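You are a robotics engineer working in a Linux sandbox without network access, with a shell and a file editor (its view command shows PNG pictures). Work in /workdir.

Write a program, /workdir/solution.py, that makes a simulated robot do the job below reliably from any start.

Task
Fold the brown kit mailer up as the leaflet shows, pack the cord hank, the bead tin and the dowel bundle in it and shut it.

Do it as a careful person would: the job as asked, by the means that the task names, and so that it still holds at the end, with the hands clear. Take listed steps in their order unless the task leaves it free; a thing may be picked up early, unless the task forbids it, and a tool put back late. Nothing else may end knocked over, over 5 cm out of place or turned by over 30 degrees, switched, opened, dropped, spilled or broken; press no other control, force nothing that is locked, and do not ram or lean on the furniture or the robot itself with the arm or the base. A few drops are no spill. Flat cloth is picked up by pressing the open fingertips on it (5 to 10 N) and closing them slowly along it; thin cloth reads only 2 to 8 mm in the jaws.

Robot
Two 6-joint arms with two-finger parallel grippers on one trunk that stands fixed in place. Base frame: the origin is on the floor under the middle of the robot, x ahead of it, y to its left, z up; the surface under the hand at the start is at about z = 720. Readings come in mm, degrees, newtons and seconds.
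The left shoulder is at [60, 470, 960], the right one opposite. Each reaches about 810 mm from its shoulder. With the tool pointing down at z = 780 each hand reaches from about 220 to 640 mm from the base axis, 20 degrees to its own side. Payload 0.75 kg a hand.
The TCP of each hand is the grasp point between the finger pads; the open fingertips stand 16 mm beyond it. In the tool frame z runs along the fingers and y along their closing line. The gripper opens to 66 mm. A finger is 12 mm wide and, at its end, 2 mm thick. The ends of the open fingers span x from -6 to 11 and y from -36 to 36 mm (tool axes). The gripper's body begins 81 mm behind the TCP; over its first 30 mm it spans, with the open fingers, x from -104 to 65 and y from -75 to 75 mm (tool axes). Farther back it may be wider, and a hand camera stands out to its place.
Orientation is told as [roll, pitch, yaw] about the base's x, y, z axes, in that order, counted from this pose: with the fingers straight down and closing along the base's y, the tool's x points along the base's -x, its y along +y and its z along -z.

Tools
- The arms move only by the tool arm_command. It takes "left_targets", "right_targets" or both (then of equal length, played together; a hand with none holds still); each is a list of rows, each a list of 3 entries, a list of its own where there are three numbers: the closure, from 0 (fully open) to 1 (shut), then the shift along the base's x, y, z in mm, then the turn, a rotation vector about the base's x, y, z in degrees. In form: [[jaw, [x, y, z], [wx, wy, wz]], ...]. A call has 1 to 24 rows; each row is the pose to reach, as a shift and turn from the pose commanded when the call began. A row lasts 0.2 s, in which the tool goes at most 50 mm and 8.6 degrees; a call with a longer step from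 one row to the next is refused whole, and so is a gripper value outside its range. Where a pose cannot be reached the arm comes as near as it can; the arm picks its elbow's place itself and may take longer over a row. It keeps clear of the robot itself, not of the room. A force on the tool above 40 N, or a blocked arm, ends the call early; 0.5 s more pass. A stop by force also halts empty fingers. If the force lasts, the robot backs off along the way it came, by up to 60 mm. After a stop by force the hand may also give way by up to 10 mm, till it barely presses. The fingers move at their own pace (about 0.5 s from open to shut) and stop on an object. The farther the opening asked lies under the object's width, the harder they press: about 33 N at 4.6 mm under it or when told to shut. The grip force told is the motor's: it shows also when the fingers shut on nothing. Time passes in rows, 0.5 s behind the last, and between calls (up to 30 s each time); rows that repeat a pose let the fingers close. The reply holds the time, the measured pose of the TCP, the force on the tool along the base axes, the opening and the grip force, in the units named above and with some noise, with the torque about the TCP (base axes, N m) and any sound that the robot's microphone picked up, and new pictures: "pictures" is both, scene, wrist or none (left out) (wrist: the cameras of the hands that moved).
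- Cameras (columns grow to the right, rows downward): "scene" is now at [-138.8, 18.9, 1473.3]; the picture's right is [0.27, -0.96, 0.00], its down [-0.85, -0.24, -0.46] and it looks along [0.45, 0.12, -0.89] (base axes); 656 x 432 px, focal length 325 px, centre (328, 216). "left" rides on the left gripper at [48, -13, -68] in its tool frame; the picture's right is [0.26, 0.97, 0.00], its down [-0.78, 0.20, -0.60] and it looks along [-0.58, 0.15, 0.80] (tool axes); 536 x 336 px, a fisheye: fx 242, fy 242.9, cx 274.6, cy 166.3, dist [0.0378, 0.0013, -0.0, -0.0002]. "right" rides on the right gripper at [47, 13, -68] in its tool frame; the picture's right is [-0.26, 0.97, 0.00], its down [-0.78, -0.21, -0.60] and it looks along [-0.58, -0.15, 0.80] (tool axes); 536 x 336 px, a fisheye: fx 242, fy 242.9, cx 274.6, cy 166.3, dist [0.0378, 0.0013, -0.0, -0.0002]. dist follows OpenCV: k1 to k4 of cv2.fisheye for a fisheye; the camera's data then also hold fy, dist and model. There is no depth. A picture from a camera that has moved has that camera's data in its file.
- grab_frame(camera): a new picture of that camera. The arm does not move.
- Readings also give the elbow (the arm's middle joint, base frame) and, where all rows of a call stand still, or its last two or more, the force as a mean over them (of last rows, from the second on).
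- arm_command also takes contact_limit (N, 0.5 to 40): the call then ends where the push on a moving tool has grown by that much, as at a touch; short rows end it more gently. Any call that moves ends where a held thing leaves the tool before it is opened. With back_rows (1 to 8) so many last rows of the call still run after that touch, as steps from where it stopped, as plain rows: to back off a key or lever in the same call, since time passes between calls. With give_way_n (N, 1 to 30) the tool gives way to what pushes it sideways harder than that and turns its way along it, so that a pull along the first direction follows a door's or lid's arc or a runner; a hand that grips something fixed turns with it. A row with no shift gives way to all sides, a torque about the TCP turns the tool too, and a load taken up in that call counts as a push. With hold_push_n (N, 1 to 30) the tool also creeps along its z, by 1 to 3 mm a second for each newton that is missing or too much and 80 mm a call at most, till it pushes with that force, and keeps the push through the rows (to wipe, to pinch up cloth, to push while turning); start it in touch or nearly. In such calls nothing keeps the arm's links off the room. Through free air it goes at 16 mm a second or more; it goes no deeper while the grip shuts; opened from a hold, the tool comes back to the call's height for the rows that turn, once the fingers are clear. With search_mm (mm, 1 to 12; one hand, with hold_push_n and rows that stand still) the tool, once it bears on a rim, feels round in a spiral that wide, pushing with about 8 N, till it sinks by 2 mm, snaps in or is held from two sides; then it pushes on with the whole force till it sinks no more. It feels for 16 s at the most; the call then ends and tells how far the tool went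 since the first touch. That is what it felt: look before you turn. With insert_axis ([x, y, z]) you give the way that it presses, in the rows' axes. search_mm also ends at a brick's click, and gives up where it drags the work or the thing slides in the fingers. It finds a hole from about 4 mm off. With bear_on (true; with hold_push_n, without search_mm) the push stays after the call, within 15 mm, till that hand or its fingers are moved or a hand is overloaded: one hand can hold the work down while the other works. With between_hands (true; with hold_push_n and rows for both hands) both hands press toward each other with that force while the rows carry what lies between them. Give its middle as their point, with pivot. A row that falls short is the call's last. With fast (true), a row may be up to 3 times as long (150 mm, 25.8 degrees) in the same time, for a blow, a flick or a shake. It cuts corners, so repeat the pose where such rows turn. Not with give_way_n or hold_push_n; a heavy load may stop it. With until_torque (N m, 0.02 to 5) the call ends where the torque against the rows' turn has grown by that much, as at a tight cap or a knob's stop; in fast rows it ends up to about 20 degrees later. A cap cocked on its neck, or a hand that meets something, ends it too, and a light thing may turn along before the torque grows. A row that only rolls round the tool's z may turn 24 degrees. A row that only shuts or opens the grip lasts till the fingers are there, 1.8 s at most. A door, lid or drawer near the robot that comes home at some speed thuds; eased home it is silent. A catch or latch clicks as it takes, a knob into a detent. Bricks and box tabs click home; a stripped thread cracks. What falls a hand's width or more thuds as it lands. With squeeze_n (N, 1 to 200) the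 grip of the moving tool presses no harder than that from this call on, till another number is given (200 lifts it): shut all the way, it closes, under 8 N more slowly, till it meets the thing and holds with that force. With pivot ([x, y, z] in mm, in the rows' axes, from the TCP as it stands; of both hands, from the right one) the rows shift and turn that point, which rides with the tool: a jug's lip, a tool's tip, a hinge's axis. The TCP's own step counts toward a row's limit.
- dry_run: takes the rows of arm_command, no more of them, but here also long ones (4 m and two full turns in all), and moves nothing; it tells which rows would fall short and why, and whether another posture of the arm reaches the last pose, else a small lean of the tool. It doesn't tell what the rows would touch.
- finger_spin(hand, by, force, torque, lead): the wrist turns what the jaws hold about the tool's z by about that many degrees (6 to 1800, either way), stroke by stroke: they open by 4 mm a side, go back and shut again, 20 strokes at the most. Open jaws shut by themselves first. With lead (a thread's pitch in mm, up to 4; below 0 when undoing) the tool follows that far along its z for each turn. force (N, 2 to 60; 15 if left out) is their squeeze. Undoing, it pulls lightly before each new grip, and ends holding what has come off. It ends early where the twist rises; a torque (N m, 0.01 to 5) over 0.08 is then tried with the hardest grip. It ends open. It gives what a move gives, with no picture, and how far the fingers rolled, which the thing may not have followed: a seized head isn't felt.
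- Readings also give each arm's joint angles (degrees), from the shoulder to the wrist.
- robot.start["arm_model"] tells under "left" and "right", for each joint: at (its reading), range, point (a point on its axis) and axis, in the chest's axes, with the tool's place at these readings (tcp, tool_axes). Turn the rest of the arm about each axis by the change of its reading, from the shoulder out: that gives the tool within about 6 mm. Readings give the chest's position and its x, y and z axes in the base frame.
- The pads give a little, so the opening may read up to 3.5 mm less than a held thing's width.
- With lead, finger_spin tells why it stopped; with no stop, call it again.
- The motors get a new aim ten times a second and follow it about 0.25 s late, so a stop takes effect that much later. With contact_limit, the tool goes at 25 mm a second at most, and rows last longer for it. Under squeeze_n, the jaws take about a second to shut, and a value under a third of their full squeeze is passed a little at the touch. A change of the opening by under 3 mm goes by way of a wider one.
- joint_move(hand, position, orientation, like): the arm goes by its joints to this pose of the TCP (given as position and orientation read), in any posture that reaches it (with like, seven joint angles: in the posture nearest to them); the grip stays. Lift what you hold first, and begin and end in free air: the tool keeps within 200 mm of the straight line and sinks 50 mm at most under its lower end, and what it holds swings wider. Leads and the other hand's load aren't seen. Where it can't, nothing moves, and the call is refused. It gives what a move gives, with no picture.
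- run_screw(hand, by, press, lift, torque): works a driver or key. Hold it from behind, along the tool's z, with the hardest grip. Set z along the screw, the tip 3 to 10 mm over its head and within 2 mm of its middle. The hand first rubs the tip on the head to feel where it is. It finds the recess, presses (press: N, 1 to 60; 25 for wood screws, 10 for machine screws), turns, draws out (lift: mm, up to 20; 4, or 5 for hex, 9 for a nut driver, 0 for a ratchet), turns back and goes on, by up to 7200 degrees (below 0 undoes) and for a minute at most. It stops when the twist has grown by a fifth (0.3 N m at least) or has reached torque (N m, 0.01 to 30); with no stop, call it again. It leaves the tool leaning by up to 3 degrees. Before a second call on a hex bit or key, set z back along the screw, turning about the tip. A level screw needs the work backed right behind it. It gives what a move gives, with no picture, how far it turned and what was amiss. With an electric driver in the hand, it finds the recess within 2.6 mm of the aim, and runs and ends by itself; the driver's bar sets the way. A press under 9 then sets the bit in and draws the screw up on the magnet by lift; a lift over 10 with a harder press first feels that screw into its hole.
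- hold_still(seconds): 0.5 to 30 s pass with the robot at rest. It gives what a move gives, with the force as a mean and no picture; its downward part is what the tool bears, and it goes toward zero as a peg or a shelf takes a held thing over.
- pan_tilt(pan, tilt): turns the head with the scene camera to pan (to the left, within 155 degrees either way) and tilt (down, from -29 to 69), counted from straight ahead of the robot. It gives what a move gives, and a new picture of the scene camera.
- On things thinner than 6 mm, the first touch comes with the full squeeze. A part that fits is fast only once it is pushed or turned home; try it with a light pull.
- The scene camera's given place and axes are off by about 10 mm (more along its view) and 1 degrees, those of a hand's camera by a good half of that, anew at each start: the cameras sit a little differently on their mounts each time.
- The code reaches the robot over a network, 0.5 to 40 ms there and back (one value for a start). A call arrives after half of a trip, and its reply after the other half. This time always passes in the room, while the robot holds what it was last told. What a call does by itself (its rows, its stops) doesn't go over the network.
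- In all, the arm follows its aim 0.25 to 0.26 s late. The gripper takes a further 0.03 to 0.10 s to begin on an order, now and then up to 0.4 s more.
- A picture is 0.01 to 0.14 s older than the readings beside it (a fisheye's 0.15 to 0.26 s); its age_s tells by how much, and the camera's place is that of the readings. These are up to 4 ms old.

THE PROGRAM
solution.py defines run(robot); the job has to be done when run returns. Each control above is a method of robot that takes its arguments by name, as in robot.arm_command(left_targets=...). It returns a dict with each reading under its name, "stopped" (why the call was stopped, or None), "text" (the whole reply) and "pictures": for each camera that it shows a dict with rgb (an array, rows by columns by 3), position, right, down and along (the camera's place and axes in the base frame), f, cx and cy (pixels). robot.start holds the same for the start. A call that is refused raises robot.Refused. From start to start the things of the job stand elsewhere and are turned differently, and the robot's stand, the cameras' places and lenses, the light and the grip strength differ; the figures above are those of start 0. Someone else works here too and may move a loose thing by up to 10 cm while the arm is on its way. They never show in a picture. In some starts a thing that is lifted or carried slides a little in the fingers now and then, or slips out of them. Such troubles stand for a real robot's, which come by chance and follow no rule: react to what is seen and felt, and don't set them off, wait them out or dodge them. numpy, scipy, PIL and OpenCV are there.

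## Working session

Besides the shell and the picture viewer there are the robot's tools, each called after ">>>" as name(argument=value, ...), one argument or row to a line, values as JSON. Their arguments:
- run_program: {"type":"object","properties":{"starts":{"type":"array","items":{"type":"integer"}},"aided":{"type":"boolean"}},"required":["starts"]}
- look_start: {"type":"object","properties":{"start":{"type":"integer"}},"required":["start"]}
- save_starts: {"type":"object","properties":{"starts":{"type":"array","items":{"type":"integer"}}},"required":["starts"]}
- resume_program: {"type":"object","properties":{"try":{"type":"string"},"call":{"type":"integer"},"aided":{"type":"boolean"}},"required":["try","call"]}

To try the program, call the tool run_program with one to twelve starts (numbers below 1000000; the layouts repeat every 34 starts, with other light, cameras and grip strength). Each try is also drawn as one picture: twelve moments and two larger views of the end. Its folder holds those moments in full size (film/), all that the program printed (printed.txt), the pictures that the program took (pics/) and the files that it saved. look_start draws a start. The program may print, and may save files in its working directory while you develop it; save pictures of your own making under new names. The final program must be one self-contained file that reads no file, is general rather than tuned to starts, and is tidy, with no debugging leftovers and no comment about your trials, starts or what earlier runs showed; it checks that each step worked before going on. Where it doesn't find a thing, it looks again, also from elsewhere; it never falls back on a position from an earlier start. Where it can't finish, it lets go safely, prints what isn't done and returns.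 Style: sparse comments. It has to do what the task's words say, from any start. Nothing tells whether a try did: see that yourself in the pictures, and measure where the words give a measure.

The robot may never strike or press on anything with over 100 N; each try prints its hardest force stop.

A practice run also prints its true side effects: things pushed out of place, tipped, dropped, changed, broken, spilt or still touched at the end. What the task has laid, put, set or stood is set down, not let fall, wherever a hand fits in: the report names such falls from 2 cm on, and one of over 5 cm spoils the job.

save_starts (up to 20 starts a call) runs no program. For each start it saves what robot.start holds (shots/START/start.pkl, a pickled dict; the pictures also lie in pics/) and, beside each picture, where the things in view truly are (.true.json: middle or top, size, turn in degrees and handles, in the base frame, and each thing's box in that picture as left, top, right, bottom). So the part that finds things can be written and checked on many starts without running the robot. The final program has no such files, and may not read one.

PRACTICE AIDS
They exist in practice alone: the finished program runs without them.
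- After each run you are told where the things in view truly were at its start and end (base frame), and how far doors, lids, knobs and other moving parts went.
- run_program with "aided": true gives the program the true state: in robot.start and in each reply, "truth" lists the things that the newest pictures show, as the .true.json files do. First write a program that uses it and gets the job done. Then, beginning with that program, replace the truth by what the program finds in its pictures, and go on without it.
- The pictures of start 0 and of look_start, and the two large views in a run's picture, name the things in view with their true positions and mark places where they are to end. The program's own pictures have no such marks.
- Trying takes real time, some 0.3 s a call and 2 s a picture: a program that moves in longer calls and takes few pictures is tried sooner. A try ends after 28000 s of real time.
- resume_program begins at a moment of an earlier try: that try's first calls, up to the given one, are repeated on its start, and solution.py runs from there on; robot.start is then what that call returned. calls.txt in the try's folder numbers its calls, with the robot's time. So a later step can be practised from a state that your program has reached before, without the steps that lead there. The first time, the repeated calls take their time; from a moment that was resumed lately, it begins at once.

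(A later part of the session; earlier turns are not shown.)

```bash
cd /workdir; cat src/d_bench.py
```

```text
# ---------------------------------------------------------------- getting about

OUT = vec(0, 1, 0)
DECK, TRUNK = (168., 880.), 132.  # the robot itself: front edge and top of its deck, front of its trunk


def attitude(side, lean=0., pitch=0., roll=0.):
    """Tool axes in the box frame. lean: fingers toward the box's middle; pitch: fingers toward the lid."""
    return rx(-side * lean) @ ry(-pitch) @ rz(-side * roll) @ DOWN


def shifted(way, by, jaw=None):
    return Way(way.p + by, way.R, way.jaw if jaw is None else jaw)


class Bench:
    """The two hands, what is known of the mailer and the things, and ways to move among them."""

    def __init__(self, robot):
        self.robot, self.hands = robot, Hands(robot)
        self.box, self.angles, self.places = None, dict.fromkeys(PANELS, 0.), {}
        self.seen = dict(self.angles)
        self.far, self.scene_pose, self.pin, self.latched = 600., None, None, set()

    def pose(self, hand, at, lean=0., pitch=0., roll=0., jaw=0., push=(0, 0, 0), finger=None):
        """A waypoint from box coordinates whose y counts toward that hand's side.
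        finger: a direction; the fingertip that lies that way goes to the place, not the point between them."""
        flip = vec(1, SIDE[hand], 1)
        at, R = flip * at, attitude(SIDE[hand], lean, pitch, roll)
        if finger is not None:
            at = at - R[:, 1] * np.sign(R[:, 1] @ (flip * finger)) * jaw / 2
        return Way(self.box(at), self.box.R @ R, jaw, self.box.R @ (flip * push))

    def tip(self, hand, finger=None):
        """Where the hand is, in the terms of pose."""
        arm, flip = self.hands[hand], vec(1, SIDE[hand], 1)
        p, R = arm.pose()
        if finger is not None:
            p = p + R[:, 1] * np.sign(R[:, 1] @ self.box.R @ (flip * finger)) * arm.jaw / 2
        return self.box.local(p) * flip

    def station(self, hand):
        return self.pose(hand, (-75, 143, 177), 35, 0, 30, 66)

    def obstacles(self, hand, *others):
        ways = [self.hands[OTHER[hand]].here(), *others]
        return cKDTree(np.vstack([card_points(self.box, self.angles)] + [hand_points(w) for w in ways]))

    def room(self, ways, obstacles, floor=0., load=None):
        """How near the hand comes to the obstacles, the robot, the floor and what stands behind the work."""
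        points = np.vstack([hand_points(w, load) for w in ways])
        x, z = points[:, 0], points[:, 2]
        robot = np.minimum(np.hypot(np.maximum(x - DECK[0], 0), np.maximum(z - DECK[1], 0)), x - TRUNK) - 8
        return min(obstacles.query(points, distance_upper_bound=30)[0].min(), robot.min(), 30,
                   z.min() - TABLE - floor, (self.far + 15 + .7 * (z - TABLE) - x).min())

    def route(self, hand, goal, others):
        arm = self.hands[hand]
        if arm.margin(goal.p, goal.R) < 0:
            raise Trouble("a place is out of the %s hand's reach" % hand)
        here, obstacles = arm.here(), self.obstacles(hand, *others)
        load = SIZES.get(self.hands.carrying) if arm.jaw < 1 else None

        def room(ways):
            return self.room(ways, obstacles, 15, load)

        def raised(way, by):
            return shifted(way, by * unit(UP - way.R[:, 2]), way.jaw)

        aside = Way(*self.pose(hand, (-30, 250, 170), 15)[:2], goal.jaw)
        wanted, best = min(16, room([here]) - 1, room([goal]) - 1), (-np.inf, None)
        for vias in ([], [raised(here, 50)], [raised(goal, 50)], [raised(here, 70), raised(goal, 70)],
                     [raised(here, 50), aside._replace(R=here.R), aside._replace(R=goal.R), raised(goal, 50)],
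                     [raised(here, 70), aside, raised(goal, 70)]):
            if all(arm.margin(w.p, w.R) > 1 for w in vias):
                path = arm.sweep(vias + [goal])
                best = max(best, (room(path), path), key=lambda option: option[0])
                if best[0] >= wanted:
                    break
        return best[1]

    def travel(self, goals, **options):
        paths = {h: self.route(h, w, [v for k, v in goals.items() if k != h]) for h, w in goals.items()}
        n = max(map(len, paths.values()))
        self.hands.move({h: p + p[-1:] * (n - len(p)) for h, p in paths.items()}, step=48, swing=8.4, free=.3, **options)

    def hold(self, hand, at, lean, pitch=0., roll=0., force=15., high=32., also=None):
        """Pins the card to the table with the shut fingertips. also: where the other hand goes meanwhile."""
        def over(z, push=0.):
            return self.pose(hand, (*at, z), lean, pitch, roll, push=(0, 0, -push))
        self.travel({hand: over(high), **({OTHER[hand]: also} if also else {})})
        self.hands.go(hand, over(10), free=.6)
        self.hands.go(hand, over(3), over(3, force), step=4)
        self.pin = hand, self.hands[hand].pose()[0]

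    def press_card(self, goal):
        """Sets both hands on the card, at spots that they can still reach with the mailer at the goal."""
        hands, spots = self.hands, {}
        choices = [(0, 165), (30, 135)] + ([(85, 112), (170, 105)] if self.angles['back'] < 10 else [])
        for h in SIDE:
            def ease(spot):
                ways = [Way(box(spot[0], spot[1] * SIDE[h], 3), box.R @ DOWN, 0) for box in (self.box, goal)]
                return min(min(hands[h].margin(w.p, w.R), (w.p[0] - 255) / 2, 8) for w in ways) + spot[1] / 100
            spots[h] = max(choices, key=ease)

        def over(h, z, force=0.):
            return self.pose(h, (*spots[h], z), push=-force * UP)

        self.travel({h: over(h, 45) for h in SIDE})
        hands.move({h: [over(h, 14)] for h in SIDE}, free=.6)
        hands.move({h: [over(h, 4), over(h, 4, 4)] for h in SIDE}, step=4)
        for _ in range(2):
            hands.move({h: [over(h, self.tip(h)[2], 7)] for h in SIDE})

    def leave_card(self):
        ends = {h: Way(*self.hands[h].pose(), 0) for h in SIDE}
        self.hands.move({h: [w._replace(push=-7 * UP), w, shifted(w, 30 * UP)] for h, w in ends.items()}, step=12)

    def follow(self):
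        """The pinning fingertips stick to the card, so they tell how far it has slid."""
        hand, was = self.pin
        self.pin = hand, self.hands[hand].pose()[0]
        self.box = Frame(*(self.box.origin + self.pin[1] - was)[:2], self.box.yaw)

    def unpin(self, by=(0, 20, 30)):
        (hand, _), self.pin = self.pin, None
        self.lift(hand, by)

    def lift(self, hand, by, jaw=None):
        way = shifted(self.hands[hand].here(), 0)
        self.hands.go(hand, way, shifted(way, self.box.R @ (vec(1, SIDE[hand], 1) * by), jaw), step=20)

    def withdraw(self):
        """Lets go of everything and draws the hands back along their fingers, the pinning hand last."""
        order = sorted(SIDE, key=lambda hand: bool(self.pin) and self.pin[0] == hand)
        self.hands.carrying = self.pin = None
        for hand in order:
            arm = self.hands[hand]
            way = Way(*arm.pose(), min(66, arm.gap + 22) if arm.gap > 1.5 else 0)
            for back in (70 * unit(.4 * UP - way.R[:, 2]), 50 * UP + 20 * self.box.R[:, 0], 20 * UP):
                try:
                    self.hands.go(hand, way, way, shifted(way, back), step=20, squeeze_n=33)
                    break
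                except Trouble:
                    way = Way(*arm.pose(), way.jaw)

    # ------------------------------------------------------------ looking

    def look_down(self):
        view = self.hands.look('scene')
        view.p, view.R = self.scene_pose
        return view

    def views(self, goals):
        self.travel(goals, rest=1, pictures='wrist')
        return [View(self.hands.reply['pictures'][h], self.hands[h]) for h in goals]

    def observe(self, *changed, hands=SIDE):
        """Finds the mailer anew, and the angles of the panels that may have changed."""
        views = self.views({h: self.station(h) for h in hands}) + [self.look_down()]
        self.box, self.angles = self.fit(views, changed)

    def fit(self, views, changed):
        guesses = [self.angles] + [self.seen] * (surprise(self.seen, self.angles) > .6)
        if self.angles['lid'] > 80:
            guesses += [dict(self.angles, lid=lid, tuck=177 - lid) for lid in (78, 66)]
        shape = find_shape([view.prepare(self.hands) for view in views], self.box, guesses, changed)
        self.share, self.seen = shape.share, dict(shape.angles)
        return shape.box, shape.angles

    def find_blank(self):
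        self.hands.move({h: [Way(vec(330, 330 * SIDE[h], 950), DOWN, 66)] for h in SIDE}, free=.6)
        for pan, tilt in ((0, 58), (15, 64), (-15, 52), (0, 68)):
            view = View(self.hands.take(self.robot.pan_tilt(pan=pan, tilt=tilt))['pictures']['scene'])
            score, self.box, _ = search_blank(view, (330, 0), 280, np.arange(-60, 61, 3))
            if score > .4:
                return view
        raise Trouble('the flat mailer is not to be seen')

    def calibrate(self):
        """The blank serves as the pattern for setting both arms and all cameras in one frame."""
        scene, views, matches = self.find_blank(), {h: [] for h in SIDE}, []
        for at, *angles in (((0, 130, 150), 30, -10, 0), ((-10, 125, 90), 50, 0, 0), ((40, 130, 120), 15, 0, 90),
                            ((100, 120, 130), 20, 10, 120), ((10, 170, 70), 25, 20, 70), ((-20, 110, 110), 10, -15, 30),
                            ((-30, 143, 177), 35, 0, 30)):
            goals = {}
            for h in SIDE:
                for out in range(0, 200, 15):
                    tip, R = self.pose(h, at, *angles)[:2]
                    way = Way(tip + out * unit(vec(-.3, SIDE[h], 0)), R, 66)
                    way.p[0] += max(0, DECK[0] + 15 - hand_points(way)[:, 0].min())
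                    if self.hands[h].margin(way.p, R) > 6:
                        goals[h] = way
                        break
            try:
                seen = self.views(goals) if goals else ()
            except Trouble:
                continue
            for view in seen:
                views[view.arm.name].append(view)
                matches.append((view, match_blank(view, self.box)))
        matches = [m for m in matches if m[1]]
        if min(sum(view.arm.name == h for view, _ in matches) for h in SIDE) < 3:
            raise Trouble("the hands' cameras do not make out the blank")
        seen, fingers = self.box, [match_fingers(views[h]) for h in SIDE]
        self.box, misses = solve_calibration(self.hands, seen, matches, fingers)
        if np.sort(misses)[-2] > 4:
            raise Trouble('the pictures of the blank do not agree')
        self.press_card(self.box)
        touches = [(h, self.hands[h].q) for h in SIDE]
        self.leave_card()
        self.box = solve_calibration(self.hands, seen, matches, fingers, touches)[0]
        back = self.box.R @ seen.R.T
        self.scene_pose = fit_camera(scene, self.box, (self.box.origin + back @ (scene.p - seen.origin), back @ scene.R), (5, 3, 3))[0]
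        self.far = max(580, self.box(np.c_[OUTLINE, OUTLINE[:, 0] * 0])[:, 0].max())
        return [view.replaced() for h in SIDE for view in views[h]]
```

```bash
cd /workdir; cat src/e_fold.py
```

```text
# ---------------------------------------------------------------- folding
# A crease keeps a little over half of the angle that it was bent to, so flaps are bent well past square.

class Folder(Bench):
    def drag(self, goal):
        """Slides the mailer over the table with both hands pressed on it. Leaning fingers would jam."""
        hands, start = self.hands, self.box
        self.press_card(goal)
        at, aim = {h: self.tip(h) for h in SIDE}, goal.values()
        marks = np.array([start.local(hands[h].pose()[0]) for h in SIDE])
        for _ in range(3):
            self.box = Frame(*aim)
            try:
                hands.move({h: [self.pose(h, at[h], push=-7 * UP)] for h in SIDE}, step=8, swing=3)
            finally:
                now = np.array([hands[h].pose()[0] for h in SIDE])
                yaw = atan2(*(now[0] - now[1])[1::-1]) - atan2(*(marks[0] - marks[1])[1::-1])
                self.box = Frame(*(now.mean(0) - rz(yaw) @ marks.mean(0))[:2], yaw)
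            miss = goal.values() - self.box.values()
            if np.abs(miss * (1, 1, 2)).max() < 5:
                break
            aim = aim + .8 * miss
        self.leave_card()

    def carry(self, goal):
        """Slides the box by its front wall."""
        hand, go = 'left' if self.box.y > 0 else 'right', self.hands.go

        def astride(y, z, jaw, pitch=4.):
            return self.pose(hand, (-54 - z * cos(self.angles['front']) - (pitch - 4) / 2, y, z), 28, pitch, -90, jaw)

        self.travel({hand: astride(10, 100, 30, 16)})
        self.hands.reach(hand, astride(-10, 72, 30, 16))
        self.hands.reach(hand, astride(-20, 48, 30, 14), astride(-25, 39, 30))
        go(hand, astride(-25, 39, 0), rest=3, squeeze_n=33)
        if not 1 < self.hands[hand].gap < 7:
            raise Trouble('the fingers missed the front wall')
        self.box = goal
        go(hand, astride(-25, 39, 0), step=12, swing=3)
        go(hand, astride(-25, 39, 30), rest=2)
        go(hand, astride(-20, 48, 30, 14), astride(10, 100, 30, 16))

    def pry_start(self, hand, x, rim):
        return self.pose(hand, (x, rim + 10, 42), 6, jaw=56, finger=OUT)

    def pry(self, hand, x, crease, length, top, force):
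        """Catches the rim of a flap that lies flat and lifts it, pressing toward its crease."""
        def finger(r, z, push=(0, 0, 0)):
            return self.pose(hand, (x, crease + r, z), 6, jaw=56, push=push, finger=OUT)

        def where():
            return self.tip(hand, OUT) - (0, crease, 0)

        def arc(a, lift, down=0.):
            # The arm is stiffest along itself, so the push leans that way.
            out, up = OUT * cos(a) + UP * sin(a), UP * cos(a) - OUT * sin(a)
            return finger(radius * cos(a), ground + radius * sin(a), lift * up - force * (1 - a / 170) * (out - (.3, 0, 0)) - down * UP)

        self.hands.reach(hand, self.pry_start(hand, x, crease + length), finger(length + 10, 9))
        self.hands.go(hand, finger(length + 10, 0), finger(length + 10, 0, -5 * UP), step=4)
        radius, ground = length - 1, where()[2]
        if ground > 5:
            raise Trouble('the %s fingertip did not get down to the table' % hand)
        for _ in range(2):
            self.hands.go(hand, arc(0, 0, 3.5), step=3)
            x, radius, ground = where()
        if abs(radius - length) > 7:
            raise Trouble("the %s hand missed a flap's rim" % hand)
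        angle, lift, first = 0., 2., [arc(0, 0)]
        for _ in range(12):
            by = min(18, top + 3 - angle)
            self.hands.go(hand, *first, *[arc(angle + by * f / 3, lift) for f in (1, 2, 3)], step=30)
            _, r, z = where() - ground * UP
            if np.hypot(r, z) < radius - 5 - angle / 4:
                raise Trouble('a flap slid off the %s fingertip' % hand)
            angle, lift, first = atan2(z, r), np.clip(lift + .08 * (angle + by - atan2(z, r)) - .4, 0, 5), []
            if angle > top - 4:
                break
        self.lift(hand, (0, 14, 8))

    def pinch(self, hand, panel, at, angles, toward, jaw=0., push=(0, 0, 0), back=0., way_up=-1):
        """The fingertips on either face of a panel, at a point of the flat blank, pointing nearest to toward."""
        flip = vec(1, SIDE[hand], 1)
        p, R = folded(angles)[panel]
        y, z = R[:, 2] * SIDE[hand] * way_up, flip * toward
        z = unit(z - (z @ y) * y)
        return Way(self.box(p + R @ (flip * (*at, CARD / 2)) - back * z), self.box.R @ np.c_[np.cross(y, z), y, z],
                   jaw, self.box.R @ (flip * push))

    def behind_lid(self, hand, b, y=75., gap=3., radius=102., force=0.):
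        """One finger behind the lid; the other, in front of it, ends in the notch between wing and ear."""
        lean, roll = (np.interp(b, (0, 30, 60, 90, 110, 130, 145, 157), values) for values in
                      ((57, 57, 51, 45, 45, 35, 23, 15), (-180, -145, -114, -90, -50, -20, -5, -5)))
        normal = vec(sin(b), 0, -cos(b))
        return self.pose(hand, vec(54 + radius * cos(b), y, radius * sin(b)) + gap * normal, lean, 0, roll, 60,
                         -force * normal, normal + 1e-3 * OUT)

    def lift_lid(self):
        """Gets a finger under a wing and brings lid and back wall half up."""
        hand, other, go = 'right', 'left', self.hands.go

        def beside(y, z):
            return self.pose(hand, (174, y, z), 57, 0, -180, 60, finger=OUT)

        if self.angles['right wing'] < 8 and self.angles['back'] < 5:
            self.hold(other, (165, 40), 35, force=16, also=self.pry_start(hand, 174, 132))
            for _ in range(2):
                self.pry(hand, 174, 82, 50, 18, 9.5)
            self.angles['right wing'] = 14
            self.unpin((0, 10, 30))
        depth = np.interp(self.angles['right wing'], (14, 28), (106, 92))
        self.hold(other, (-5, 20), 25, 5, -90, 17, also=beside(152, 45))
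        self.hands.reach(hand, beside(148, 16), beside(143, 6))
        go(hand, beside(128, 3), beside(114, 3), beside(depth, 3), step=5)
        go(hand, *[self.behind_lid(hand, b, np.interp(b, (2, 16), (depth - 4, 75)), 0, np.interp(b, (10, 45), (120, 105)))
                   for b in (5, 10, 18, 30, 45, 60, 70, 80)], step=12)
        self.hands.wait(2)
        go(hand, *[self.behind_lid(hand, b) for b in (60, 45, 35)], self.behind_lid(hand, 35, 165, 10), step=20)
        self.angles.update(back=34, lid=8)
        self.unpin((0, 15, 28))

    def raise_back(self):
        hand, other, start, go = 'right', 'left', self.angles['back'], self.hands.go
        wing = self.angles['right wing']

        def pinched(bend, jaw=0., back=0.):
            return self.pinch(hand, 'right wing', (168, 104), dict(self.angles, **{'right wing': bend}), (0, -.85, -.5), jaw, back=back, way_up=1)

        def pushed(b, force=0., gap=2.):
            return self.behind_lid(hand, b, 73, gap, np.interp(b, (45, 85), (102, 82)), force * b / 150)

        self.hold(other, (-5, 155), 35, 0, -180, 20, also=self.behind_lid(hand, start, 175, 20))
        go(hand, pushed(start, gap=20), free=.4)
        go(hand, *[pushed(b, 3) for b in (*np.arange(start, 110, 15), 110, 120, 130, 140, 147)], step=15)
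        self.hands.wait(30)
        go(hand, *map(pushed, (140, 130, 120, 110, 100, 90, 82)), pushed(82, gap=10), step=25)
        self.angles['back'] = 84
        self.follow()
        if wing > 5:
            # Left bent, the wing would stand in the side wall's way.
            go(hand, pinched(wing, 50), free=.4)
            go(hand, pinched(wing), pinched(wing), pinched(-wing), rest=5, squeeze_n=33)
            go(hand, pinched(0), pinched(0, 40), pinched(0, 40), pinched(0, 40, 70))
            self.angles['right wing'] = 3
        else:
            go(hand, self.behind_lid(hand, 82, 170, 10))
        self.unpin()

    def lift_front(self):
        """Gets a finger under a front ear and brings the front wall half up by it."""
        hand, other, go = 'right', 'left', self.hands.go
        ear = hand + ' front ear'

        def pinched(b, jaw=0., back=0., force=0., bend=None):
            angles = {'front': b, ear: np.interp(b, (10, 80), (42, 30)) if bend is None else bend}
            return self.pinch(hand, ear, (-88, 112), angles, (0, -.65, -.75), jaw, force * vec(sin(b), 0, cos(b)), back)

        def beside(y, z, lean=56., jaw=56.):
            return self.pose(hand, (-88, y, z), lean, 0, 0, jaw, finger=OUT)

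        flat = self.angles[ear] < 10 and self.angles['front'] < 8
        self.hold(other, (-22, 20), 40, 5, -180, 17, also=self.pry_start(hand, -77, 139) if flat else beside(160, 45))
        if flat:
            self.pry(hand, -77, 90, 49, 45, 7)
            self.follow()
        self.hands.reach(hand, beside(155, 35), beside(152, 10), beside(146, 4))
        go(hand, beside(120, 4), beside(118, 5, 48, 30), pinched(0, 30), pinched(0), step=8, rest=3, squeeze_n=25)
        if self.hands[hand].gap < 1:
            raise Trouble('the fingers missed the front ear')
        go(hand, *[pinched(b, force=4 * min(1, b / 15)) for b in (8, 15, 22, 35, 50, 65, 80, 95)], step=10)
        self.hands.wait(3)
        go(hand, pinched(70), pinched(45, bend=20), pinched(45, 30, bend=20), pinched(45, 30, 45, bend=20), step=20)
        self.angles.update({'front': 38, ear: 20})
        self.unpin((0, 15, 28))

    def before_front(self, hand, b, y, force=0., gap=3.):
        at = vec(-54 - 46 * cos(b) - gap * sin(b), y, CARD / 2 + 46 * sin(b) - gap * cos(b))
        return self.pose(hand, at, 22, np.interp(b, (70, 130), (4, 14)), -90, push=force * b / 150 * vec(sin(b), 0, cos(b)))

    def raise_front(self):
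        hand, other, start = 'right', 'left', self.angles['front']
        entry = self.pose(hand, (-54 - 57 * cos(start) - 16, -40, max(10, 38 * sin(start) - 8)), 22, 4, -90)
        self.hold(other, (16, 120), 40, 5, -180, 20, also=shifted(entry, 50 * UP))
        self.hands.reach(hand, entry)
        self.hands.go(hand, *[self.before_front(hand, b, -40, 4) for b in (*np.arange(start + 12, 136, 15), 145)], step=12)
        self.hands.wait(30)
        self.hands.go(hand, *[self.before_front(hand, b, -40) for b in (135, 120, 105, 90, 75)], step=25)
        self.angles['front'] = 86
        self.lift(hand, (-5, 0, 45))
        self.unpin()

    def square_walls(self, hand):
        """A wall stays a few degrees toward where it was last pushed. Leaning out, its ears would stop the side walls."""
        go = self.hands.go
        self.pin_base(OTHER[hand], self.behind_lid(hand, 76, 175, 18))
        go(hand, self.behind_lid(hand, 76, 73, 18, 82), free=.4)
        go(hand, *[self.behind_lid(hand, b, 73, 2, 82, force) for b, force in ((80, 0), (93, 1))], step=8, rest=4)
        go(hand, self.behind_lid(hand, 78, 73, 14, 82), self.behind_lid(hand, 78, 175, 14), step=25)
        self.travel({hand: shifted(self.before_front(hand, 78, 55, 0, 14), 45 * UP)})
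        self.hands.reach(hand, self.before_front(hand, 78, 55, 0, 14))
        go(hand, self.before_front(hand, 92, 55, 2), step=6, rest=4)
        go(hand, self.before_front(hand, 78, 55, 0, 10), shifted(self.before_front(hand, 78, 55, 0, 14), 45 * UP), step=20)
        self.angles.update(front=87, back=85)
        self.unpin((0, 10, 85))

    def pin_base(self, hand, also):
        self.hold(hand, (0, 38), 15, 10, 180, 18, 90, also)

    def turn_ears(self, hand, walls):
        """The finger pushes low and far out; higher up it would bend the wall and jam the ear on the table."""
        for wall in walls:
            (s, pitch), name = (1, 12) if wall == 'back' else (-1, 0), '%s %s ear' % (hand, wall)

            def pushed(e, force=1.5):
                r, z = np.interp(e, (30, 110), (41, 38)), np.interp(e, (0, 72, 135), (15, 22, 13)) if force else 15
                at = s * (54 - r * sin(e) + 3 * cos(e)), 90 + r * cos(e) + 3 * sin(e), z
                return self.pose(hand, at, 50, pitch, -180, push=force * vec(-s * cos(e), -sin(e), min(0, 2 * cos(e))))

            def beside(x, y, z):
                return self.pose(hand, (s * x, y, z), 50, pitch, -180)

            if wall == walls[0]:
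                self.pin_base(OTHER[hand], beside(82, 175, 40))
            start = min(self.angles[name], 0)
            self.hands.reach(hand, beside(82, 175, 40), pushed(start - 30, 0))
            self.hands.go(hand, *map(pushed, (start, 18, 36, 54, 72)), step=12)
            if np.linalg.norm(self.hands[hand].miss()) > 16:
                raise Trouble('the %s is stuck' % name)
            self.hands.go(hand, *map(pushed, (90, 108, 122, 140 + 2 * s)), step=15)
            self.hands.wait(15)
            self.hands.go(hand, *[pushed(e, 0) for e in (115, 90, 65)], beside(15, 170, 45), step=25)
            self.angles[name] = 84
            self.follow()
        self.unpin((0, 10, 85))

    def pry_side(self, hand):
        self.pin_base(OTHER[hand], self.pry_start(hand, 0, 213))
        self.pry(hand, 0, 155, 58, 46, 9.5)
        self.angles[hand + ' inner'] = 14
        self.unpin((0, 10, 85))

    def crease_side(self, hand):
        """Gets a finger under the side wall's rim, stands the wall up and bends it over.
        The finger bears close to the two creases at the top, or only the farther one would give."""
        go = self.hands.go

        def beside(y, z):
            return self.pose(hand, (0, y, z), 48, jaw=60, finger=OUT)

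        def under(outer, bend, r, force=2.):
            a = outer + bend
            at = 93.2 + 58 * cos(outer) + r * cos(a) + 2 * sin(a), CARD / 2 + 58 * sin(outer) + r * sin(a) - 2 * cos(a)
            return self.pose(hand, (0, *at), min(57, 48 + outer / 3), jaw=60, push=force * vec(0, -sin(a), cos(a)), finger=OUT)

        self.pin_base(OTHER[hand], beside(228, 45))
        self.hands.reach(hand, beside(227, 14), beside(223, 4))
        go(hand, beside(209, 3), beside(200, 6), step=8, squeeze_n=35)
        go(hand, *[under(*a) for a in ((3, 20, 45), (15, 20, 38), (30, 19, 32), (45, 18, 26), (60, 17, 23))], step=10)
        self.follow()
        go(hand, under(75, 17, 22), under(87, 20, 22, 3), under(89, 45, 22, 5), under(89, 70, 23, 6), under(89, 97, 25, 6), step=6)
        self.hands.wait(2)
        go(hand, under(86, 75, 27, 0), under(70, 55, 32, 0), under(48, 42, 38, 0), under(30, 35, 46, 0), step=15)
        self.angles.update({hand + ' outer': 48, hand + ' top': 50, hand + ' inner': 20})
        self.unpin((0, 10, 85))

    def astride(self, hand, y, z, jaw, lean, pitch, inward=0., down=0.):
        return self.pose(hand, (-4, y, z), lean, pitch, 0, jaw, (0, -inward, -down), OUT)

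    def roll_over(self, hand):
        """Rolls the inner wall over the ears. The inner finger bears far from the creases, which are stiff."""
        go = self.hands.go

        def upright(b):
            return self.astride(hand, 93.2 + 46 * cos(b) + 1.4 * sin(b), 1.4 + 46 * sin(b), 60, 58, 0, 2.5 * sin(b), -2.5 * cos(b))

        def rolled(a, lean, pitch=22., radius=41.):
            y, z = 86.3 - radius * cos(a) - 1.4 * sin(a), 59.4 - radius * sin(a) + 1.4 * cos(a)
            jaw = (96 - y) / cos(lean)
            return self.astride(hand, 96, z - jaw * sin(lean), jaw, lean, pitch, 2)

        self.pin_base(OTHER[hand], self.astride(hand, 180, 50, 60, 58, 0))
        self.hands.reach(hand, self.astride(hand, 165, 34, 60, 58, 0), self.astride(hand, 140, 26, 60, 58, 0))
        go(hand, *map(upright, (50, 65, 80, 89)), step=10, squeeze_n=35)
        self.follow()
        go(hand, rolled(-12, 36, 0), rolled(0, 22, 6), rolled(20, 17, 16), rolled(40, 13), step=8, swing=5)
        self.follow()
        self.unpin((0, 22, 85))
        go(hand, rolled(55, 4), rolled(68, -3), step=5, swing=4)
        self.angles.update({hand + ' outer': 90, hand + ' top': 75, hand + ' inner': 100})
        self.latch(hand)

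    def latch(self, hand):
        """Shuts the fingers on the doubled wall and draws the tabs down into their slots."""
        go, arm = self.hands.go, self.hands[hand]

        def gripped(z, jaw=0., down=0., lean=2.):
            return self.pose(hand, (-4, 90.3, z), lean, 22, 0, jaw, (0, 0, -down))

        self.hands.heard = ''
        if self.tip(hand)[2] > 60:
            self.travel({hand: gripped(95, 40)})
            self.hands.reach(hand, gripped(72, 40))
            go(hand, gripped(42, 40), step=12)
        else:
            go(hand, self.astride(hand, 96, 27, 20, 0, 22, 1), self.astride(hand, 95, 40, 13, 4, 22, 1), step=4)
        for _ in range(2):
            go(hand, gripped(43, 10), gripped(43), rest=5, squeeze_n=20)
            for force in (12, 18, 22, 24, 26, 26, 26):
                z = self.tip(hand)[2]
                if self.hands.heard.count('click') > 1 or z < 22:
                    break
                go(hand, gripped(z - 1, 0, force), step=3, rest=2)
            way = Way(*arm.pose(), 0)
            go(hand, way, way._replace(jaw=18), rest=1)
            if 'click' in self.hands.heard:
                self.latched.add(hand)
                break
        go(hand, gripped(self.tip(hand)[2], 30), gripped(85, 34))

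    def roll_side(self, hand):
        outer, bend = self.angles[hand + ' outer'], self.angles[hand + ' top'] + self.angles[hand + ' inner']
        (self.latch if outer > 78 and bend > 160 else self.roll_over if outer > 25 and bend > 42 else
         self.crease_side if outer + bend > 8 else self.pry_side)(hand)

    def press_ridge(self, hand, at, lean, pitch, force, also=None):
        """Sets the breadth of the shut fingertips across a side wall's ridge."""
        def above(z, down=0.):
            return self.pose(hand, (*at, z), lean, pitch, -90, push=(0, -down * lean / 150, -down))

        self.travel({hand: above(95), **({OTHER[hand]: also} if also else {})})
        self.hands.reach(hand, above(72))
        self.hands.go(hand, above(63), above(63, 7), step=3, rest=1)
        self.pin = hand, self.hands[hand].pose()[0]
        if not 56 < self.tip(hand)[2] < 72:
            raise Trouble("the %s hand missed the side wall's ridge" % hand)
        self.hands.go(hand, above(63, force), rest=3)

    def seat_side(self, hand):
        self.press_ridge(hand, (0, 87), 3, 16, 20)
        self.unpin((0, 0, 30))

    def steady(self, hand, also, force=21.):
        self.press_ridge(hand, (-13, 90.5), 23, 11, force, also)

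    def fold_tuck(self, hand):
        def pinched(t, jaw=0., back=0.):
            angles = dict(self.angles, tuck=t)
            toward = -cos(21) * OUT - sin(21) * folded(angles)['tuck'][1][:, 0]
            return self.pinch(hand, 'tuck', (247, 62), angles, toward, jaw, back=back, way_up=1)

        start = self.angles['tuck']
        self.steady(OTHER[hand], pinched(start, 44, 90))
        self.hands.reach(hand, pinched(start, 44, 30))
        self.hands.reach(hand, pinched(start, 44))
        self.hands.go(hand, pinched(start), rest=3, squeeze_n=33)
        if not 1 < self.hands[hand].gap < 7:
            raise Trouble('the fingers missed the tuck flap')
        self.hands.go(hand, *map(pinched, (*np.arange(start + 15, 130, 15), 138)))
        self.hands.wait(2)
        self.hands.go(hand, *map(pinched, (120, 105, 90, 78)), pinched(78, 30), rest=2)
        self.hands.go(hand, pinched(78, 30, 70))
        self.angles['tuck'] = 74
        self.unpin()

    def fold_wing(self, hand, top):
        name, flip = hand + ' wing', vec(1, SIDE[hand], 1)

        def pushed(e, force=2., reach=35., gap=2.):
            p, R = folded(dict(self.angles, **{name: e}))[name]
            at = flip * (p + R @ (flip * (166, 82 + reach, -gap)))
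            at[0] -= force * cos(e) * (11 if e < 90 else 3)
            return self.pose(hand, at, 65, 0, 180, push=force * (R[:, 2] * flip - max(0, cos(e)) * UP))

        start = self.angles[name] * (self.angles[name] > 45)
        self.steady(OTHER[hand], pushed(0, 0, 120, 25) if not start else pushed(start, 0, 35, 70))
        self.hands.reach(hand, pushed(start, 0, 35, 24))
        self.hands.go(hand, *[pushed(e) for e in (0, 20, 45, 65, 90, 110, 125, 138, top) if e >= start], step=15)
        self.hands.wait(3)
        self.hands.go(hand, *[pushed(e, 0) for e in (125, 100, 75)], pushed(75, 0, 38, 60), step=25)
        self.angles.update({name: 93, 'back': 90})
        self.unpin()

    def shut(self, hand):
        """Takes lid and tuck flap between the fingers like a roof, steers the flap behind the front wall, presses."""
        flip, go = vec(1, SIDE[hand], 1), self.hands.go

        def roof(slope, tuck, back=90., wider=0.):
            half = (180 - tuck) / 2
            ridge = vec(54 + 58 * cos(back) - 104.7 * cos(slope), 55, CARD / 2 + 58 * sin(back) + 104.7 * sin(slope))
            middle = vec(cos(slope + half), 0, -sin(slope + half))
            y, z = -SIDE[hand] * vec(sin(slope + half), 0, cos(slope + half)), flip * (cos(60) * middle - sin(60) * OUT)
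            return Way(self.box(flip * (ridge + 30 * cos(half) * middle)), self.box.R @ np.c_[np.cross(y, z), y, z],
                       60 * sin(half) + 3.5 + wider)

        def pressed(slope, roll, jaw, force=0.):
            R = roof(55 - roll, 110).R
            p = self.box(flip * (54 - 74 * cos(slope) + 1.4 * sin(slope), 55, 60 + 74 * sin(slope) + 1.4 * cos(slope)))
            return Way(p - R[:, 1] * np.sign(R[:, 1] @ self.box.R[:, 0]) * jaw / 2, R, jaw, -force * UP)

        slope = 180 - self.angles['back'] - self.angles['lid']
        way = roof(slope, min(75, self.angles['tuck']), self.angles['back'], 14)
        self.steady(OTHER[hand], shifted(way, -90 * way.R[:, 2]), 16)
        self.hands.reach(hand, shifted(way, -35 * way.R[:, 2]))
        go(hand, way)
        for to, tuck in ((slope - 7, 105), (70, 108), (55, 108), (42, 110), (32, 110), (20, 110)):
            if to < slope:
                go(hand, roof(to, tuck), step=10)
        go(hand, pressed(19, 25, 50, 1), pressed(16, 10, 64, 2), step=8)
        go(hand, pressed(8, 0, 64, 3), pressed(0, 0, 64, 5), step=8)
        go(hand, pressed(0, 0, 64, 12))
        self.hands.wait(20)
        self.angles.update(lid=90, tuck=89, back=90)
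        go(hand, pressed(0, 0, 64), pressed(25, 0, 64), step=10)
        self.unpin()

    def press_lid(self, hand):
        def above(z, down=0.):
            return self.pose(hand, (-30, 10, z), 20, 10, push=(0, 0, -down))
        self.travel({hand: above(125)})
        self.hands.go(hand, above(105), free=.6)
        self.hands.go(hand, above(61, 2), above(61, 12), step=6)
        self.hands.wait(20)
        self.angles.update(lid=90, tuck=89, back=90)
        self.hands.go(hand, above(61), above(100), step=10)
```

```bash
cd /workdir; cat src/f_pack.py src/g_job.py; ls dev; cat dev/rec.py
```

```text
# ---------------------------------------------------------------- packing

GRIP_HEIGHT = 11.
# Where a thing goes in the box, its turn there, and how the hand tilts to get by the lid and the walls.
SLOTS_IN_BOX = {'bead tin': ((23, -45), (0, 180), rx(-12)), 'cord hank': ((23, 23), (90, -90), ry(-28)),
                'dowel bundle': ((-17, 0), (90, -90), ry(-4))}


def footprint(name, place, rim=0.):
    half = np.array(SIZES[name][:2]) / 2 + rim
    points = np.unique(block((0, -half[0], half[0], -half[1], half[1]), (0, -half[0], half[0], -half[1], half[1]), 8), axis=0)
    return place(points[np.hypot(*points[:, :2].T) < half[0] + 1] if name == 'bead tin' else points)


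def grip_on(centre, R, jaw=0., back=0.):
    return Way(centre + (6 - back) * R[:, 2], R, jaw)


class Packer(Folder):
    def grips(self, hand, name, tilts):
        """Ways to take a thing, the best first: (worth, tilt along it, its turn, tool axes)."""
        arm, place, found = self.hands[hand], self.places[name], []
        centre, jaw, obstacles = place(0, 0, GRIP_HEIGHT), min(66, SIZES[name][1] + 24), self.obstacles(hand)
        near = [footprint(n, p) + 14 * UP for n, p in self.places.items() if n != name]
        near = cKDTree(np.vstack(near + [np.zeros((1, 3))]))
        for yaw in range(0, 360, 20) if name == 'bead tin' else (place.yaw, place.yaw + 180):
            for along in tilts:
                for across in (0, 8, -8, 16, -16):
                    R = rz(yaw) @ rx(across) @ ry(along) @ DOWN
                    ways = [grip_on(centre + abs(sin(across)) * jaw / 3 * UP, R, jaw, back) for back in (0, 45, 100)]
                    margin = min(arm.margin(w.p, w.R) for w in ways)
                    if margin > 2:
                        room = min(self.room(ways, obstacles, -20), 3 * near.query(hand_points(ways[0]))[0].min() - 9)
                        found.append((min(margin, 9) + min(room, 14) - .7 * abs(across), along, yaw, ways[0]))
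                        break
        return sorted(found, key=lambda g: -g[0])

    def take(self, hand, name, plan):
        """plan gives the grip and what goes with it. It is made anew where the thing is not as last seen."""
        for _ in range(4):
            was, (way, rest) = self.places[name], plan()
            hover = shifted(way, -100 * way.R[:, 2], 66)
            self.locate(name, self.views({hand: hover}))
            now = self.places[name]
            twist = 0 if name == 'bead tin' else wrap(now.yaw - was.yaw, 180)
            if np.linalg.norm(now.origin - was.origin) < 14 and abs(twist) < 12:
                break
        else:
            raise Trouble('the %s does not stay in its place' % name)
        way = Way(now.origin + rz(twist) @ (way.p - was.origin), rz(twist) @ way.R, way.jaw)
        self.hands.reach(hand, shifted(way, -32 * way.R[:, 2]))
        self.hands.go(hand, way, step=14, free=.6)
        self.hands.go(hand, way._replace(jaw=0), rest=4, squeeze_n=20)
        self.check_grip(hand, name)
        self.hands.carrying = name
        self.hands.go(hand, shifted(way, 42 * UP, 0), step=20)
        return rest

    def check_grip(self, hand, name):
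        if not -9 < self.hands[hand].gap - SIZES[name][1] < 6:
            raise Trouble('the %s is not in the fingers' % name)

    def put(self, hand, name, way, above):
        self.travel({hand: shifted(way, above)})
        self.hands.reach(hand, shifted(way, above * .8))
        self.check_grip(hand, name)
        self.hands.go(hand, way, step=16, free=.6)
        self.check_grip(hand, name)
        self.hands.carrying = None
        jaw = self.hands[hand].gap + 8
        self.hands.go(hand, way._replace(jaw=jaw), rest=2)
        self.hands.go(hand, shifted(way, above, jaw), step=25)

    def hand_for(self, name):
        return 'left' if self.places[name].y > 0 else 'right'

    def pack(self, name):
        hand = self.hand_for(name)
        arm, obstacles, (at, yaws, tilt) = self.hands[hand], self.obstacles(hand), SLOTS_IN_BOX[name]
        width, height = SIZES[name][1:]
        centre = self.box(*at, CARD + GRIP_HEIGHT + 1 + np.hypot(*tilt[:2, 2]) * (width - height / 2) / 2)
        ends = []
        for along in range(-32, 33, 4):
            for yaw in yaws:
                R = tilt @ rz(yaw) @ ry(along) @ DOWN
                way = grip_on(centre, self.box.R @ R, width + 7)
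                above = self.box.R @ vec(80 * R[0, 2] / R[2, 2] - 6, 0, 80)
                ways = [shifted(way, above * f) for f in (0, .3, .6, 1)]
                margin = min(arm.margin(w.p, w.R) for w in ways)
                if margin > 3:
                    clear = obstacles.query(np.vstack([hand_points(w) for w in ways]).reshape(-1, 3)[
                        np.vstack([hand_points(w) for w in ways])[:, 2] > TABLE + 25], distance_upper_bound=30)[0].min()
                    ends.append((min(margin, 9) + 2 * min(clear, 9) - .1 * abs(along), along, way._replace(jaw=0), above))

        def plan():
            options = [(worth + value - .02 * np.abs(arm.joints(*grip[:2]) - arm.joints(*way[:2])).max(), grip, (way, above))
                       for worth, along, _, grip in self.grips(hand, name, {end[1] for end in ends})
                       for value, same, way, above in ends if same == along]
            if not options:
                raise Trouble('the %s is out of reach' % name)
            return max(options, key=lambda option: option[0])[1:]

        self.put(hand, name, *self.take(hand, name, plan))
        self.places[name] = Frame(*centre[:2], self.box.yaw + yaws[0])

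    def park(self, name, busy):
        """Sets a thing down where the work does not need the table. busy: points that have to stay free."""
        hand = self.hand_for(name)
        arm = self.hands[hand]

        def plan():
            place = self.places[name]
            clutter = self.clutter[cKDTree(footprint(name, place, 22)).query(self.clutter)[0] > 8]
            others = [footprint(n, p, 10) for n, p in self.places.items() if n != name]
            free = cKDTree(np.vstack([busy, clutter] + others))
            spots = []
            for x in np.arange(270, 570, 10.):
                for y in np.arange(170, 430, 10.) * SIDE[hand]:
                    for yaw in (0, 45, 90, 135) if name != 'bead tin' else (0,):
                        points = footprint(name, Frame(x, y, yaw))
                        room = min(free.query(points)[0].min(), self.far + 8 - points[:, 0].max(), points[:, 0].min() - 245)
                        stretch = np.linalg.norm((shoulder(hand) - (x, y, 0))[:2])
                        spots.append((min(room, 16) - .01 * np.hypot(x - place.x, y - place.y) - .1 * max(0, stretch - 530), x, y, yaw))
            grips = self.grips(hand, name, range(-32, 33, 8))
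            for _, along, grip_yaw, grip in sorted(grips, key=lambda g: .1 * abs(g[1]) - g[0])[:12]:
                for _, x, y, yaw in sorted(spots, reverse=True)[:6]:
                    turns = [yaw, yaw + 180] if name != 'bead tin' else [grip_yaw + t for t in (0, 30, -30, 60, -60)]
                    for to in sorted(turns, key=lambda t: abs(wrap(t - grip_yaw))):
                        swing = rz(to - grip_yaw)
                        way = Way(vec(x, y, TABLE + .5) + swing @ (grip.p - place.origin), swing @ grip.R, 0)
                        if min(arm.margin(way.p + z * UP, way.R) for z in (0, 45)) > 4:
                            return grip, (way, Frame(x, y, yaw))
            raise Trouble('the %s cannot be moved out of the way' % name)

        way, place = self.take(hand, name, plan)
        self.put(hand, name, way, 42 * UP)
        self.places[name] = place


# ---------------------------------------------------------------- the job

class Job(Packer):
    def attempt(self, what, done, act, panels, tries):
        """Does a step, and again, till the pictures show it done."""
        for _ in range(tries):
            if done():
                break
            try:
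                act()
            except (Trouble, self.robot.Refused) as trouble:
                print('%s: %s' % (what, trouble))
                self.withdraw()
            self.observe(*panels)
        return done()

    def ensure(self, what, done, act, *panels, tries=4):
        if not self.attempt(what, done, act, panels, tries):
            raise Trouble('could not ' + what)

    def within(self, low, high, *panels):
        return lambda: all(low <= self.angles[name] <= high for name in panels)

    def slide_to(self, goal):
        slide, near = (self.carry, vec(16, 28, 6)) if self.angles['front'] > 70 else (self.drag, vec(12, 20, 4))
        what, off = 'slide the mailer into place', lambda: (np.abs(self.box.values() - goal.values()) / near).max()
        self.attempt(what, lambda: off() < 1, lambda: slide(goal), (), 2)
        self.ensure(what, lambda: off() < 1.6, lambda: slide(goal))

    def set_up(self):
        for last in (False, False, True):
            try:
                views = self.calibrate()
                break
            except Trouble:
                if last:
                    raise
        self.survey(views)
        y = np.clip(self.box.y, -30, 20)
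        self.stands = Frame(np.clip(self.box.x, 305, 345), y, 0), Frame(402, y, 0)

    def clear_table(self):
        first, second = self.stands
        blank = (card_points(Frame(0, 0, 0), {}) * (1, 1, 0))[::3]
        busy = np.vstack([Frame(*(self.box.values() * (1 - f) + first.values() * f))(blank) for f in np.linspace(0, 1, 6)] +
                         [second(block((0, -130, 85, -265, 265), (0, -130, 85, -265, 265))),
                          first(block((0, 140, 205, -250, 0), (0, 140, 205, -250, 0)))])
        tree = cKDTree(busy)
        for name in sorted(SIZES, key=lambda name: -SIZES[name][0]):
            def clear():
                place = self.places[name]
                stretch = np.linalg.norm((place.origin - shoulder(self.hand_for(name)))[:2])
                return tree.query(footprint(name, place))[0].min() > 7 and stretch < 575
            self.handle(name, 'move the %s out of the way' % name, clear, lambda: self.park(name, busy))

    def handle(self, name, what, done, act):
        for _ in range(6):
            if done():
                return
            try:
                act()
            except (Trouble, self.robot.Refused) as trouble:
                print('%s: %s' % (what, trouble))
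                self.withdraw()
                self.observe()
                self.locate(name, [])
        if not done():
            raise Trouble('could not ' + what)

    def raise_walls(self):
        if self.angles['back'] < 25:
            self.slide_to(self.stands[0])
        self.ensure('lift the lid', self.within(25, 100, 'back'), self.lift_lid, 'back', 'lid', 'right wing', tries=7)
        self.slide_to(self.stands[1])
        self.ensure('raise the back wall', self.within(75, 100, 'back'), self.raise_back, 'back', 'lid', 'right wing')
        self.slide_to(self.stands[1])
        self.ensure('lift the front wall', self.within(24, 100, 'front'), self.lift_front, 'front', 'right front ear', tries=7)
        self.ensure('raise the front wall', self.within(82, 100, 'front'), self.raise_front, 'front', 'right front ear', 'left front ear')

    def turn_in_ears(self):
        for hand in ('right', 'left'):
            ears = {wall: '%s %s ear' % (hand, wall) for wall in ('back', 'front')}

            def turn_in():
                self.slide_to(self.stands[1])
                self.turn_ears(hand, [wall for wall, ear in ears.items() if self.angles[ear] < 74])

            self.ensure('turn in the %s ears' % hand, self.within(74, 100, *ears.values()), turn_in, *ears, *ears.values())
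        self.square_walls('left')
        self.observe('front', 'back')

    def roll_sides(self):
        for hand in ('right', 'left'):
            parts = [hand + ' ' + part for part in ('outer', 'top', 'inner')]

            def roll():
                self.slide_to(self.stands[1])
                self.roll_side(hand)

            self.ensure('roll the %s wall' % hand, lambda: hand in self.latched, roll, *parts, tries=10)
            self.attempt('seat the %s wall' % hand, iter((False, True)).__next__, lambda: self.seat_side(hand), parts, 1)

    def packed(self, name):
        return (np.abs(self.box.local(self.places[name].origin)[:2]) < (48, 78)).all()

    def pack_things(self):
        for name in SLOTS_IN_BOX:
            self.handle(name, 'pack the ' + name, lambda: self.packed(name), lambda: (self.pack(name), self.observe()))

    def fold_flaps(self):
        self.slide_to(self.stands[1])
        self.ensure('fold the tuck flap', self.within(55, 100, 'tuck'), lambda: self.fold_tuck('left'), 'tuck', 'back', 'lid')
        for hand in SIDE:
            wing, tops = hand + ' wing', [160, 159, 157, 154]
            self.ensure('fold the ' + wing, self.within(88, 110, wing), lambda: self.fold_wing(hand, tops.pop()), wing, 'back', 'lid')

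    def shut_lid(self):
        def close():
            (self.press_lid if self.angles['lid'] > 62 else self.shut)('left' if self.box.yaw < 6 else 'right')
        self.ensure('shut the lid', self.within(85, 97, 'lid'), close, 'lid', 'tuck')

    STEPS = [('find the mailer and the things', set_up), ('clear the table', clear_table),
             ('raise the front and back walls', raise_walls), ('turn in the ears', turn_in_ears),
             ('roll the side walls', roll_sides), ('pack the things', pack_things),
             ('fold the wings and the tuck flap', fold_flaps), ('shut the lid', shut_lid)]


def run(robot):
    job = Job(robot)
    for i, (_, step) in enumerate(Job.STEPS):
        try:
            step(job)
        except (Trouble, robot.Refused) as trouble:
            job.withdraw()
            print('Stopped: %s. Not done: %s.' % (trouble, '; '.join(what for what, _ in Job.STEPS[i:])))
            return
    print('The mailer is folded, packed and shut.')
base.py
c.sh
dry.py
e1.py
e2.py
ev.py
flatfit.py
hands.py
harness.py
lg.py
lib1.py
model.py
o.sh
ps.py
rec.py
x1.py
x10.py
x11.py
x12.py
x13.py
x14.py
x15.py
x16.py
x17.py
x18.py
x19.py
x2.py
x20.py
x21.py
x22.py
x23.py
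x24.py
x25.py
x3.py
x30.py
x31.py
x4.py
x5.py
x6.py
x7.py
x8.py
x9.py
import glob, pickle, sys, time
exec(''.join(open(f).read() for f in sorted(glob.glob('/workdir/src/*.py'))))
np.set_printoptions(precision=1, suppress=True, linewidth=200)
_s=open('/workdir/dev/harness.py').read(); exec(_s[_s.index('def panel_name'):_s.index('def print')])
def unpack(d):
    arm=None
    if d['arm']: arm=Arm.__new__(Arm); arm.__dict__.update(d['arm'])
    v=View(dict(d['data'],rgb=cv2.imdecode(d['data']['rgb'],1)),arm)
    v.__dict__.update({k:x for k,x in d.items() if k not in('arm','data')})
    return v
def load(f):
    r=pickle.load(open(f,'rb')); r['views']=[unpack(d) for d in r['views']]
    T=r['truth']; m=T.get('brown kit mailer')
    r['tbox']=vec(m['centre'][0],m['centre'][1],m['yaw']+90)+r['shift'] if m else None
    r['fresh']=bool(m) and m['call']>=r['n']-3
    r['tang']={panel_name(n):t['now'] for n,t in T.items() if 'now' in t and 'mailer' in n and t['call']>=r['n']-4}
    r['tall']=dict(dict.fromkeys(PANELS,0.),**{panel_name(n):t['now'] for n,t in T.items() if 'now' in t and 'mailer' in n})
    r['tplace']={n:vec(*T[n]['centre'][:2],T[n]['yaw'])+r['shift'] for n in SIZES if n in T}
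    import os; prev=[g for g in sorted(glob.glob(os.path.dirname(f)+'/box_*.pkl')) if g<f]; r['before']=dict(r['angles'])
    if prev or r['n']<100:
        T=pickle.load(open(prev[-1],'rb'))['truth'] if prev else {}; old={panel_name(n):t['now'] for n,t in T.items() if 'now' in t and 'mailer' in n}
        r['before'].update({k:old.get(k,0.) for k in r['changed']})
    return r
def wire(im,v,box,angles,col=(0,255,255),k=1):
    for name,(p,R) in folded(angles).items():
        P=PANELS[name][3]; P=np.vstack([np.linspace(a,b,8) for a,b in zip(P,np.roll(P,-1,0))])
        cv2.polylines(im,[np.int32((v.project(box(p+P@R.T))+.5)*k*16-8)],True,col,1,cv2.LINE_AA,4)
def pic(v,k=1):
    im=np.ascontiguousarray(np.asarray(v.data['rgb'],np.uint8)[...,::-1])
    return cv2.resize(im,None,fx=k,fy=k,interpolation=cv2.INTER_CUBIC) if k!=1 else im
def crop(v,im,k=1):
    return im if v.arm else im[int(30*k):int(366*k),int(60*k):int(596*k)]
class FakeHands:
    def __init__(s,d):
        s.arms={}
        for h in SIDE: a=s.arms[h]=Arm.__new__(Arm); a.__dict__.update(d[h])
    def __getitem__(s,h): return s.arms[h]
def job(r):
    J=Job.__new__(Job); J.hands=FakeHands(r['hands']); J.box=Frame(*r['box']); J.angles=dict(r['angles']); J.scene_pose=r['scene_pose']
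    J.places={k:Frame(*v) for k,v in r['places'].items()}; J.latched={h for h in SIDE if J.angles[h+' outer']>85 and J.angles[h+' top']>78}
    J.seen=dict(r['before']); return J
def show(views,shape,k=1):
    ims=[]
    for v in views:
        im=pic(v,k); im[cv2.resize(v.hidden,None,fx=k,fy=k)>0]//=2; e=shape.edges(v); w,off=evidence(v,e,2.5)
        for px,t,a,q in zip(e.px,e.along,e.alone,w):
            cv2.line(im,tuple(np.int32(((px-.8*t+.5)*k-.5)*16)),tuple(np.int32(((px+.8*t+.5)*k-.5)*16)),((0,255,0) if a else (255,255,0)) if q>.4 else ((0,0,255) if a else (255,0,255)),1,cv2.LINE_AA,4)
        ims.append(crop(v,im,k))
    return np.hstack(ims)
```

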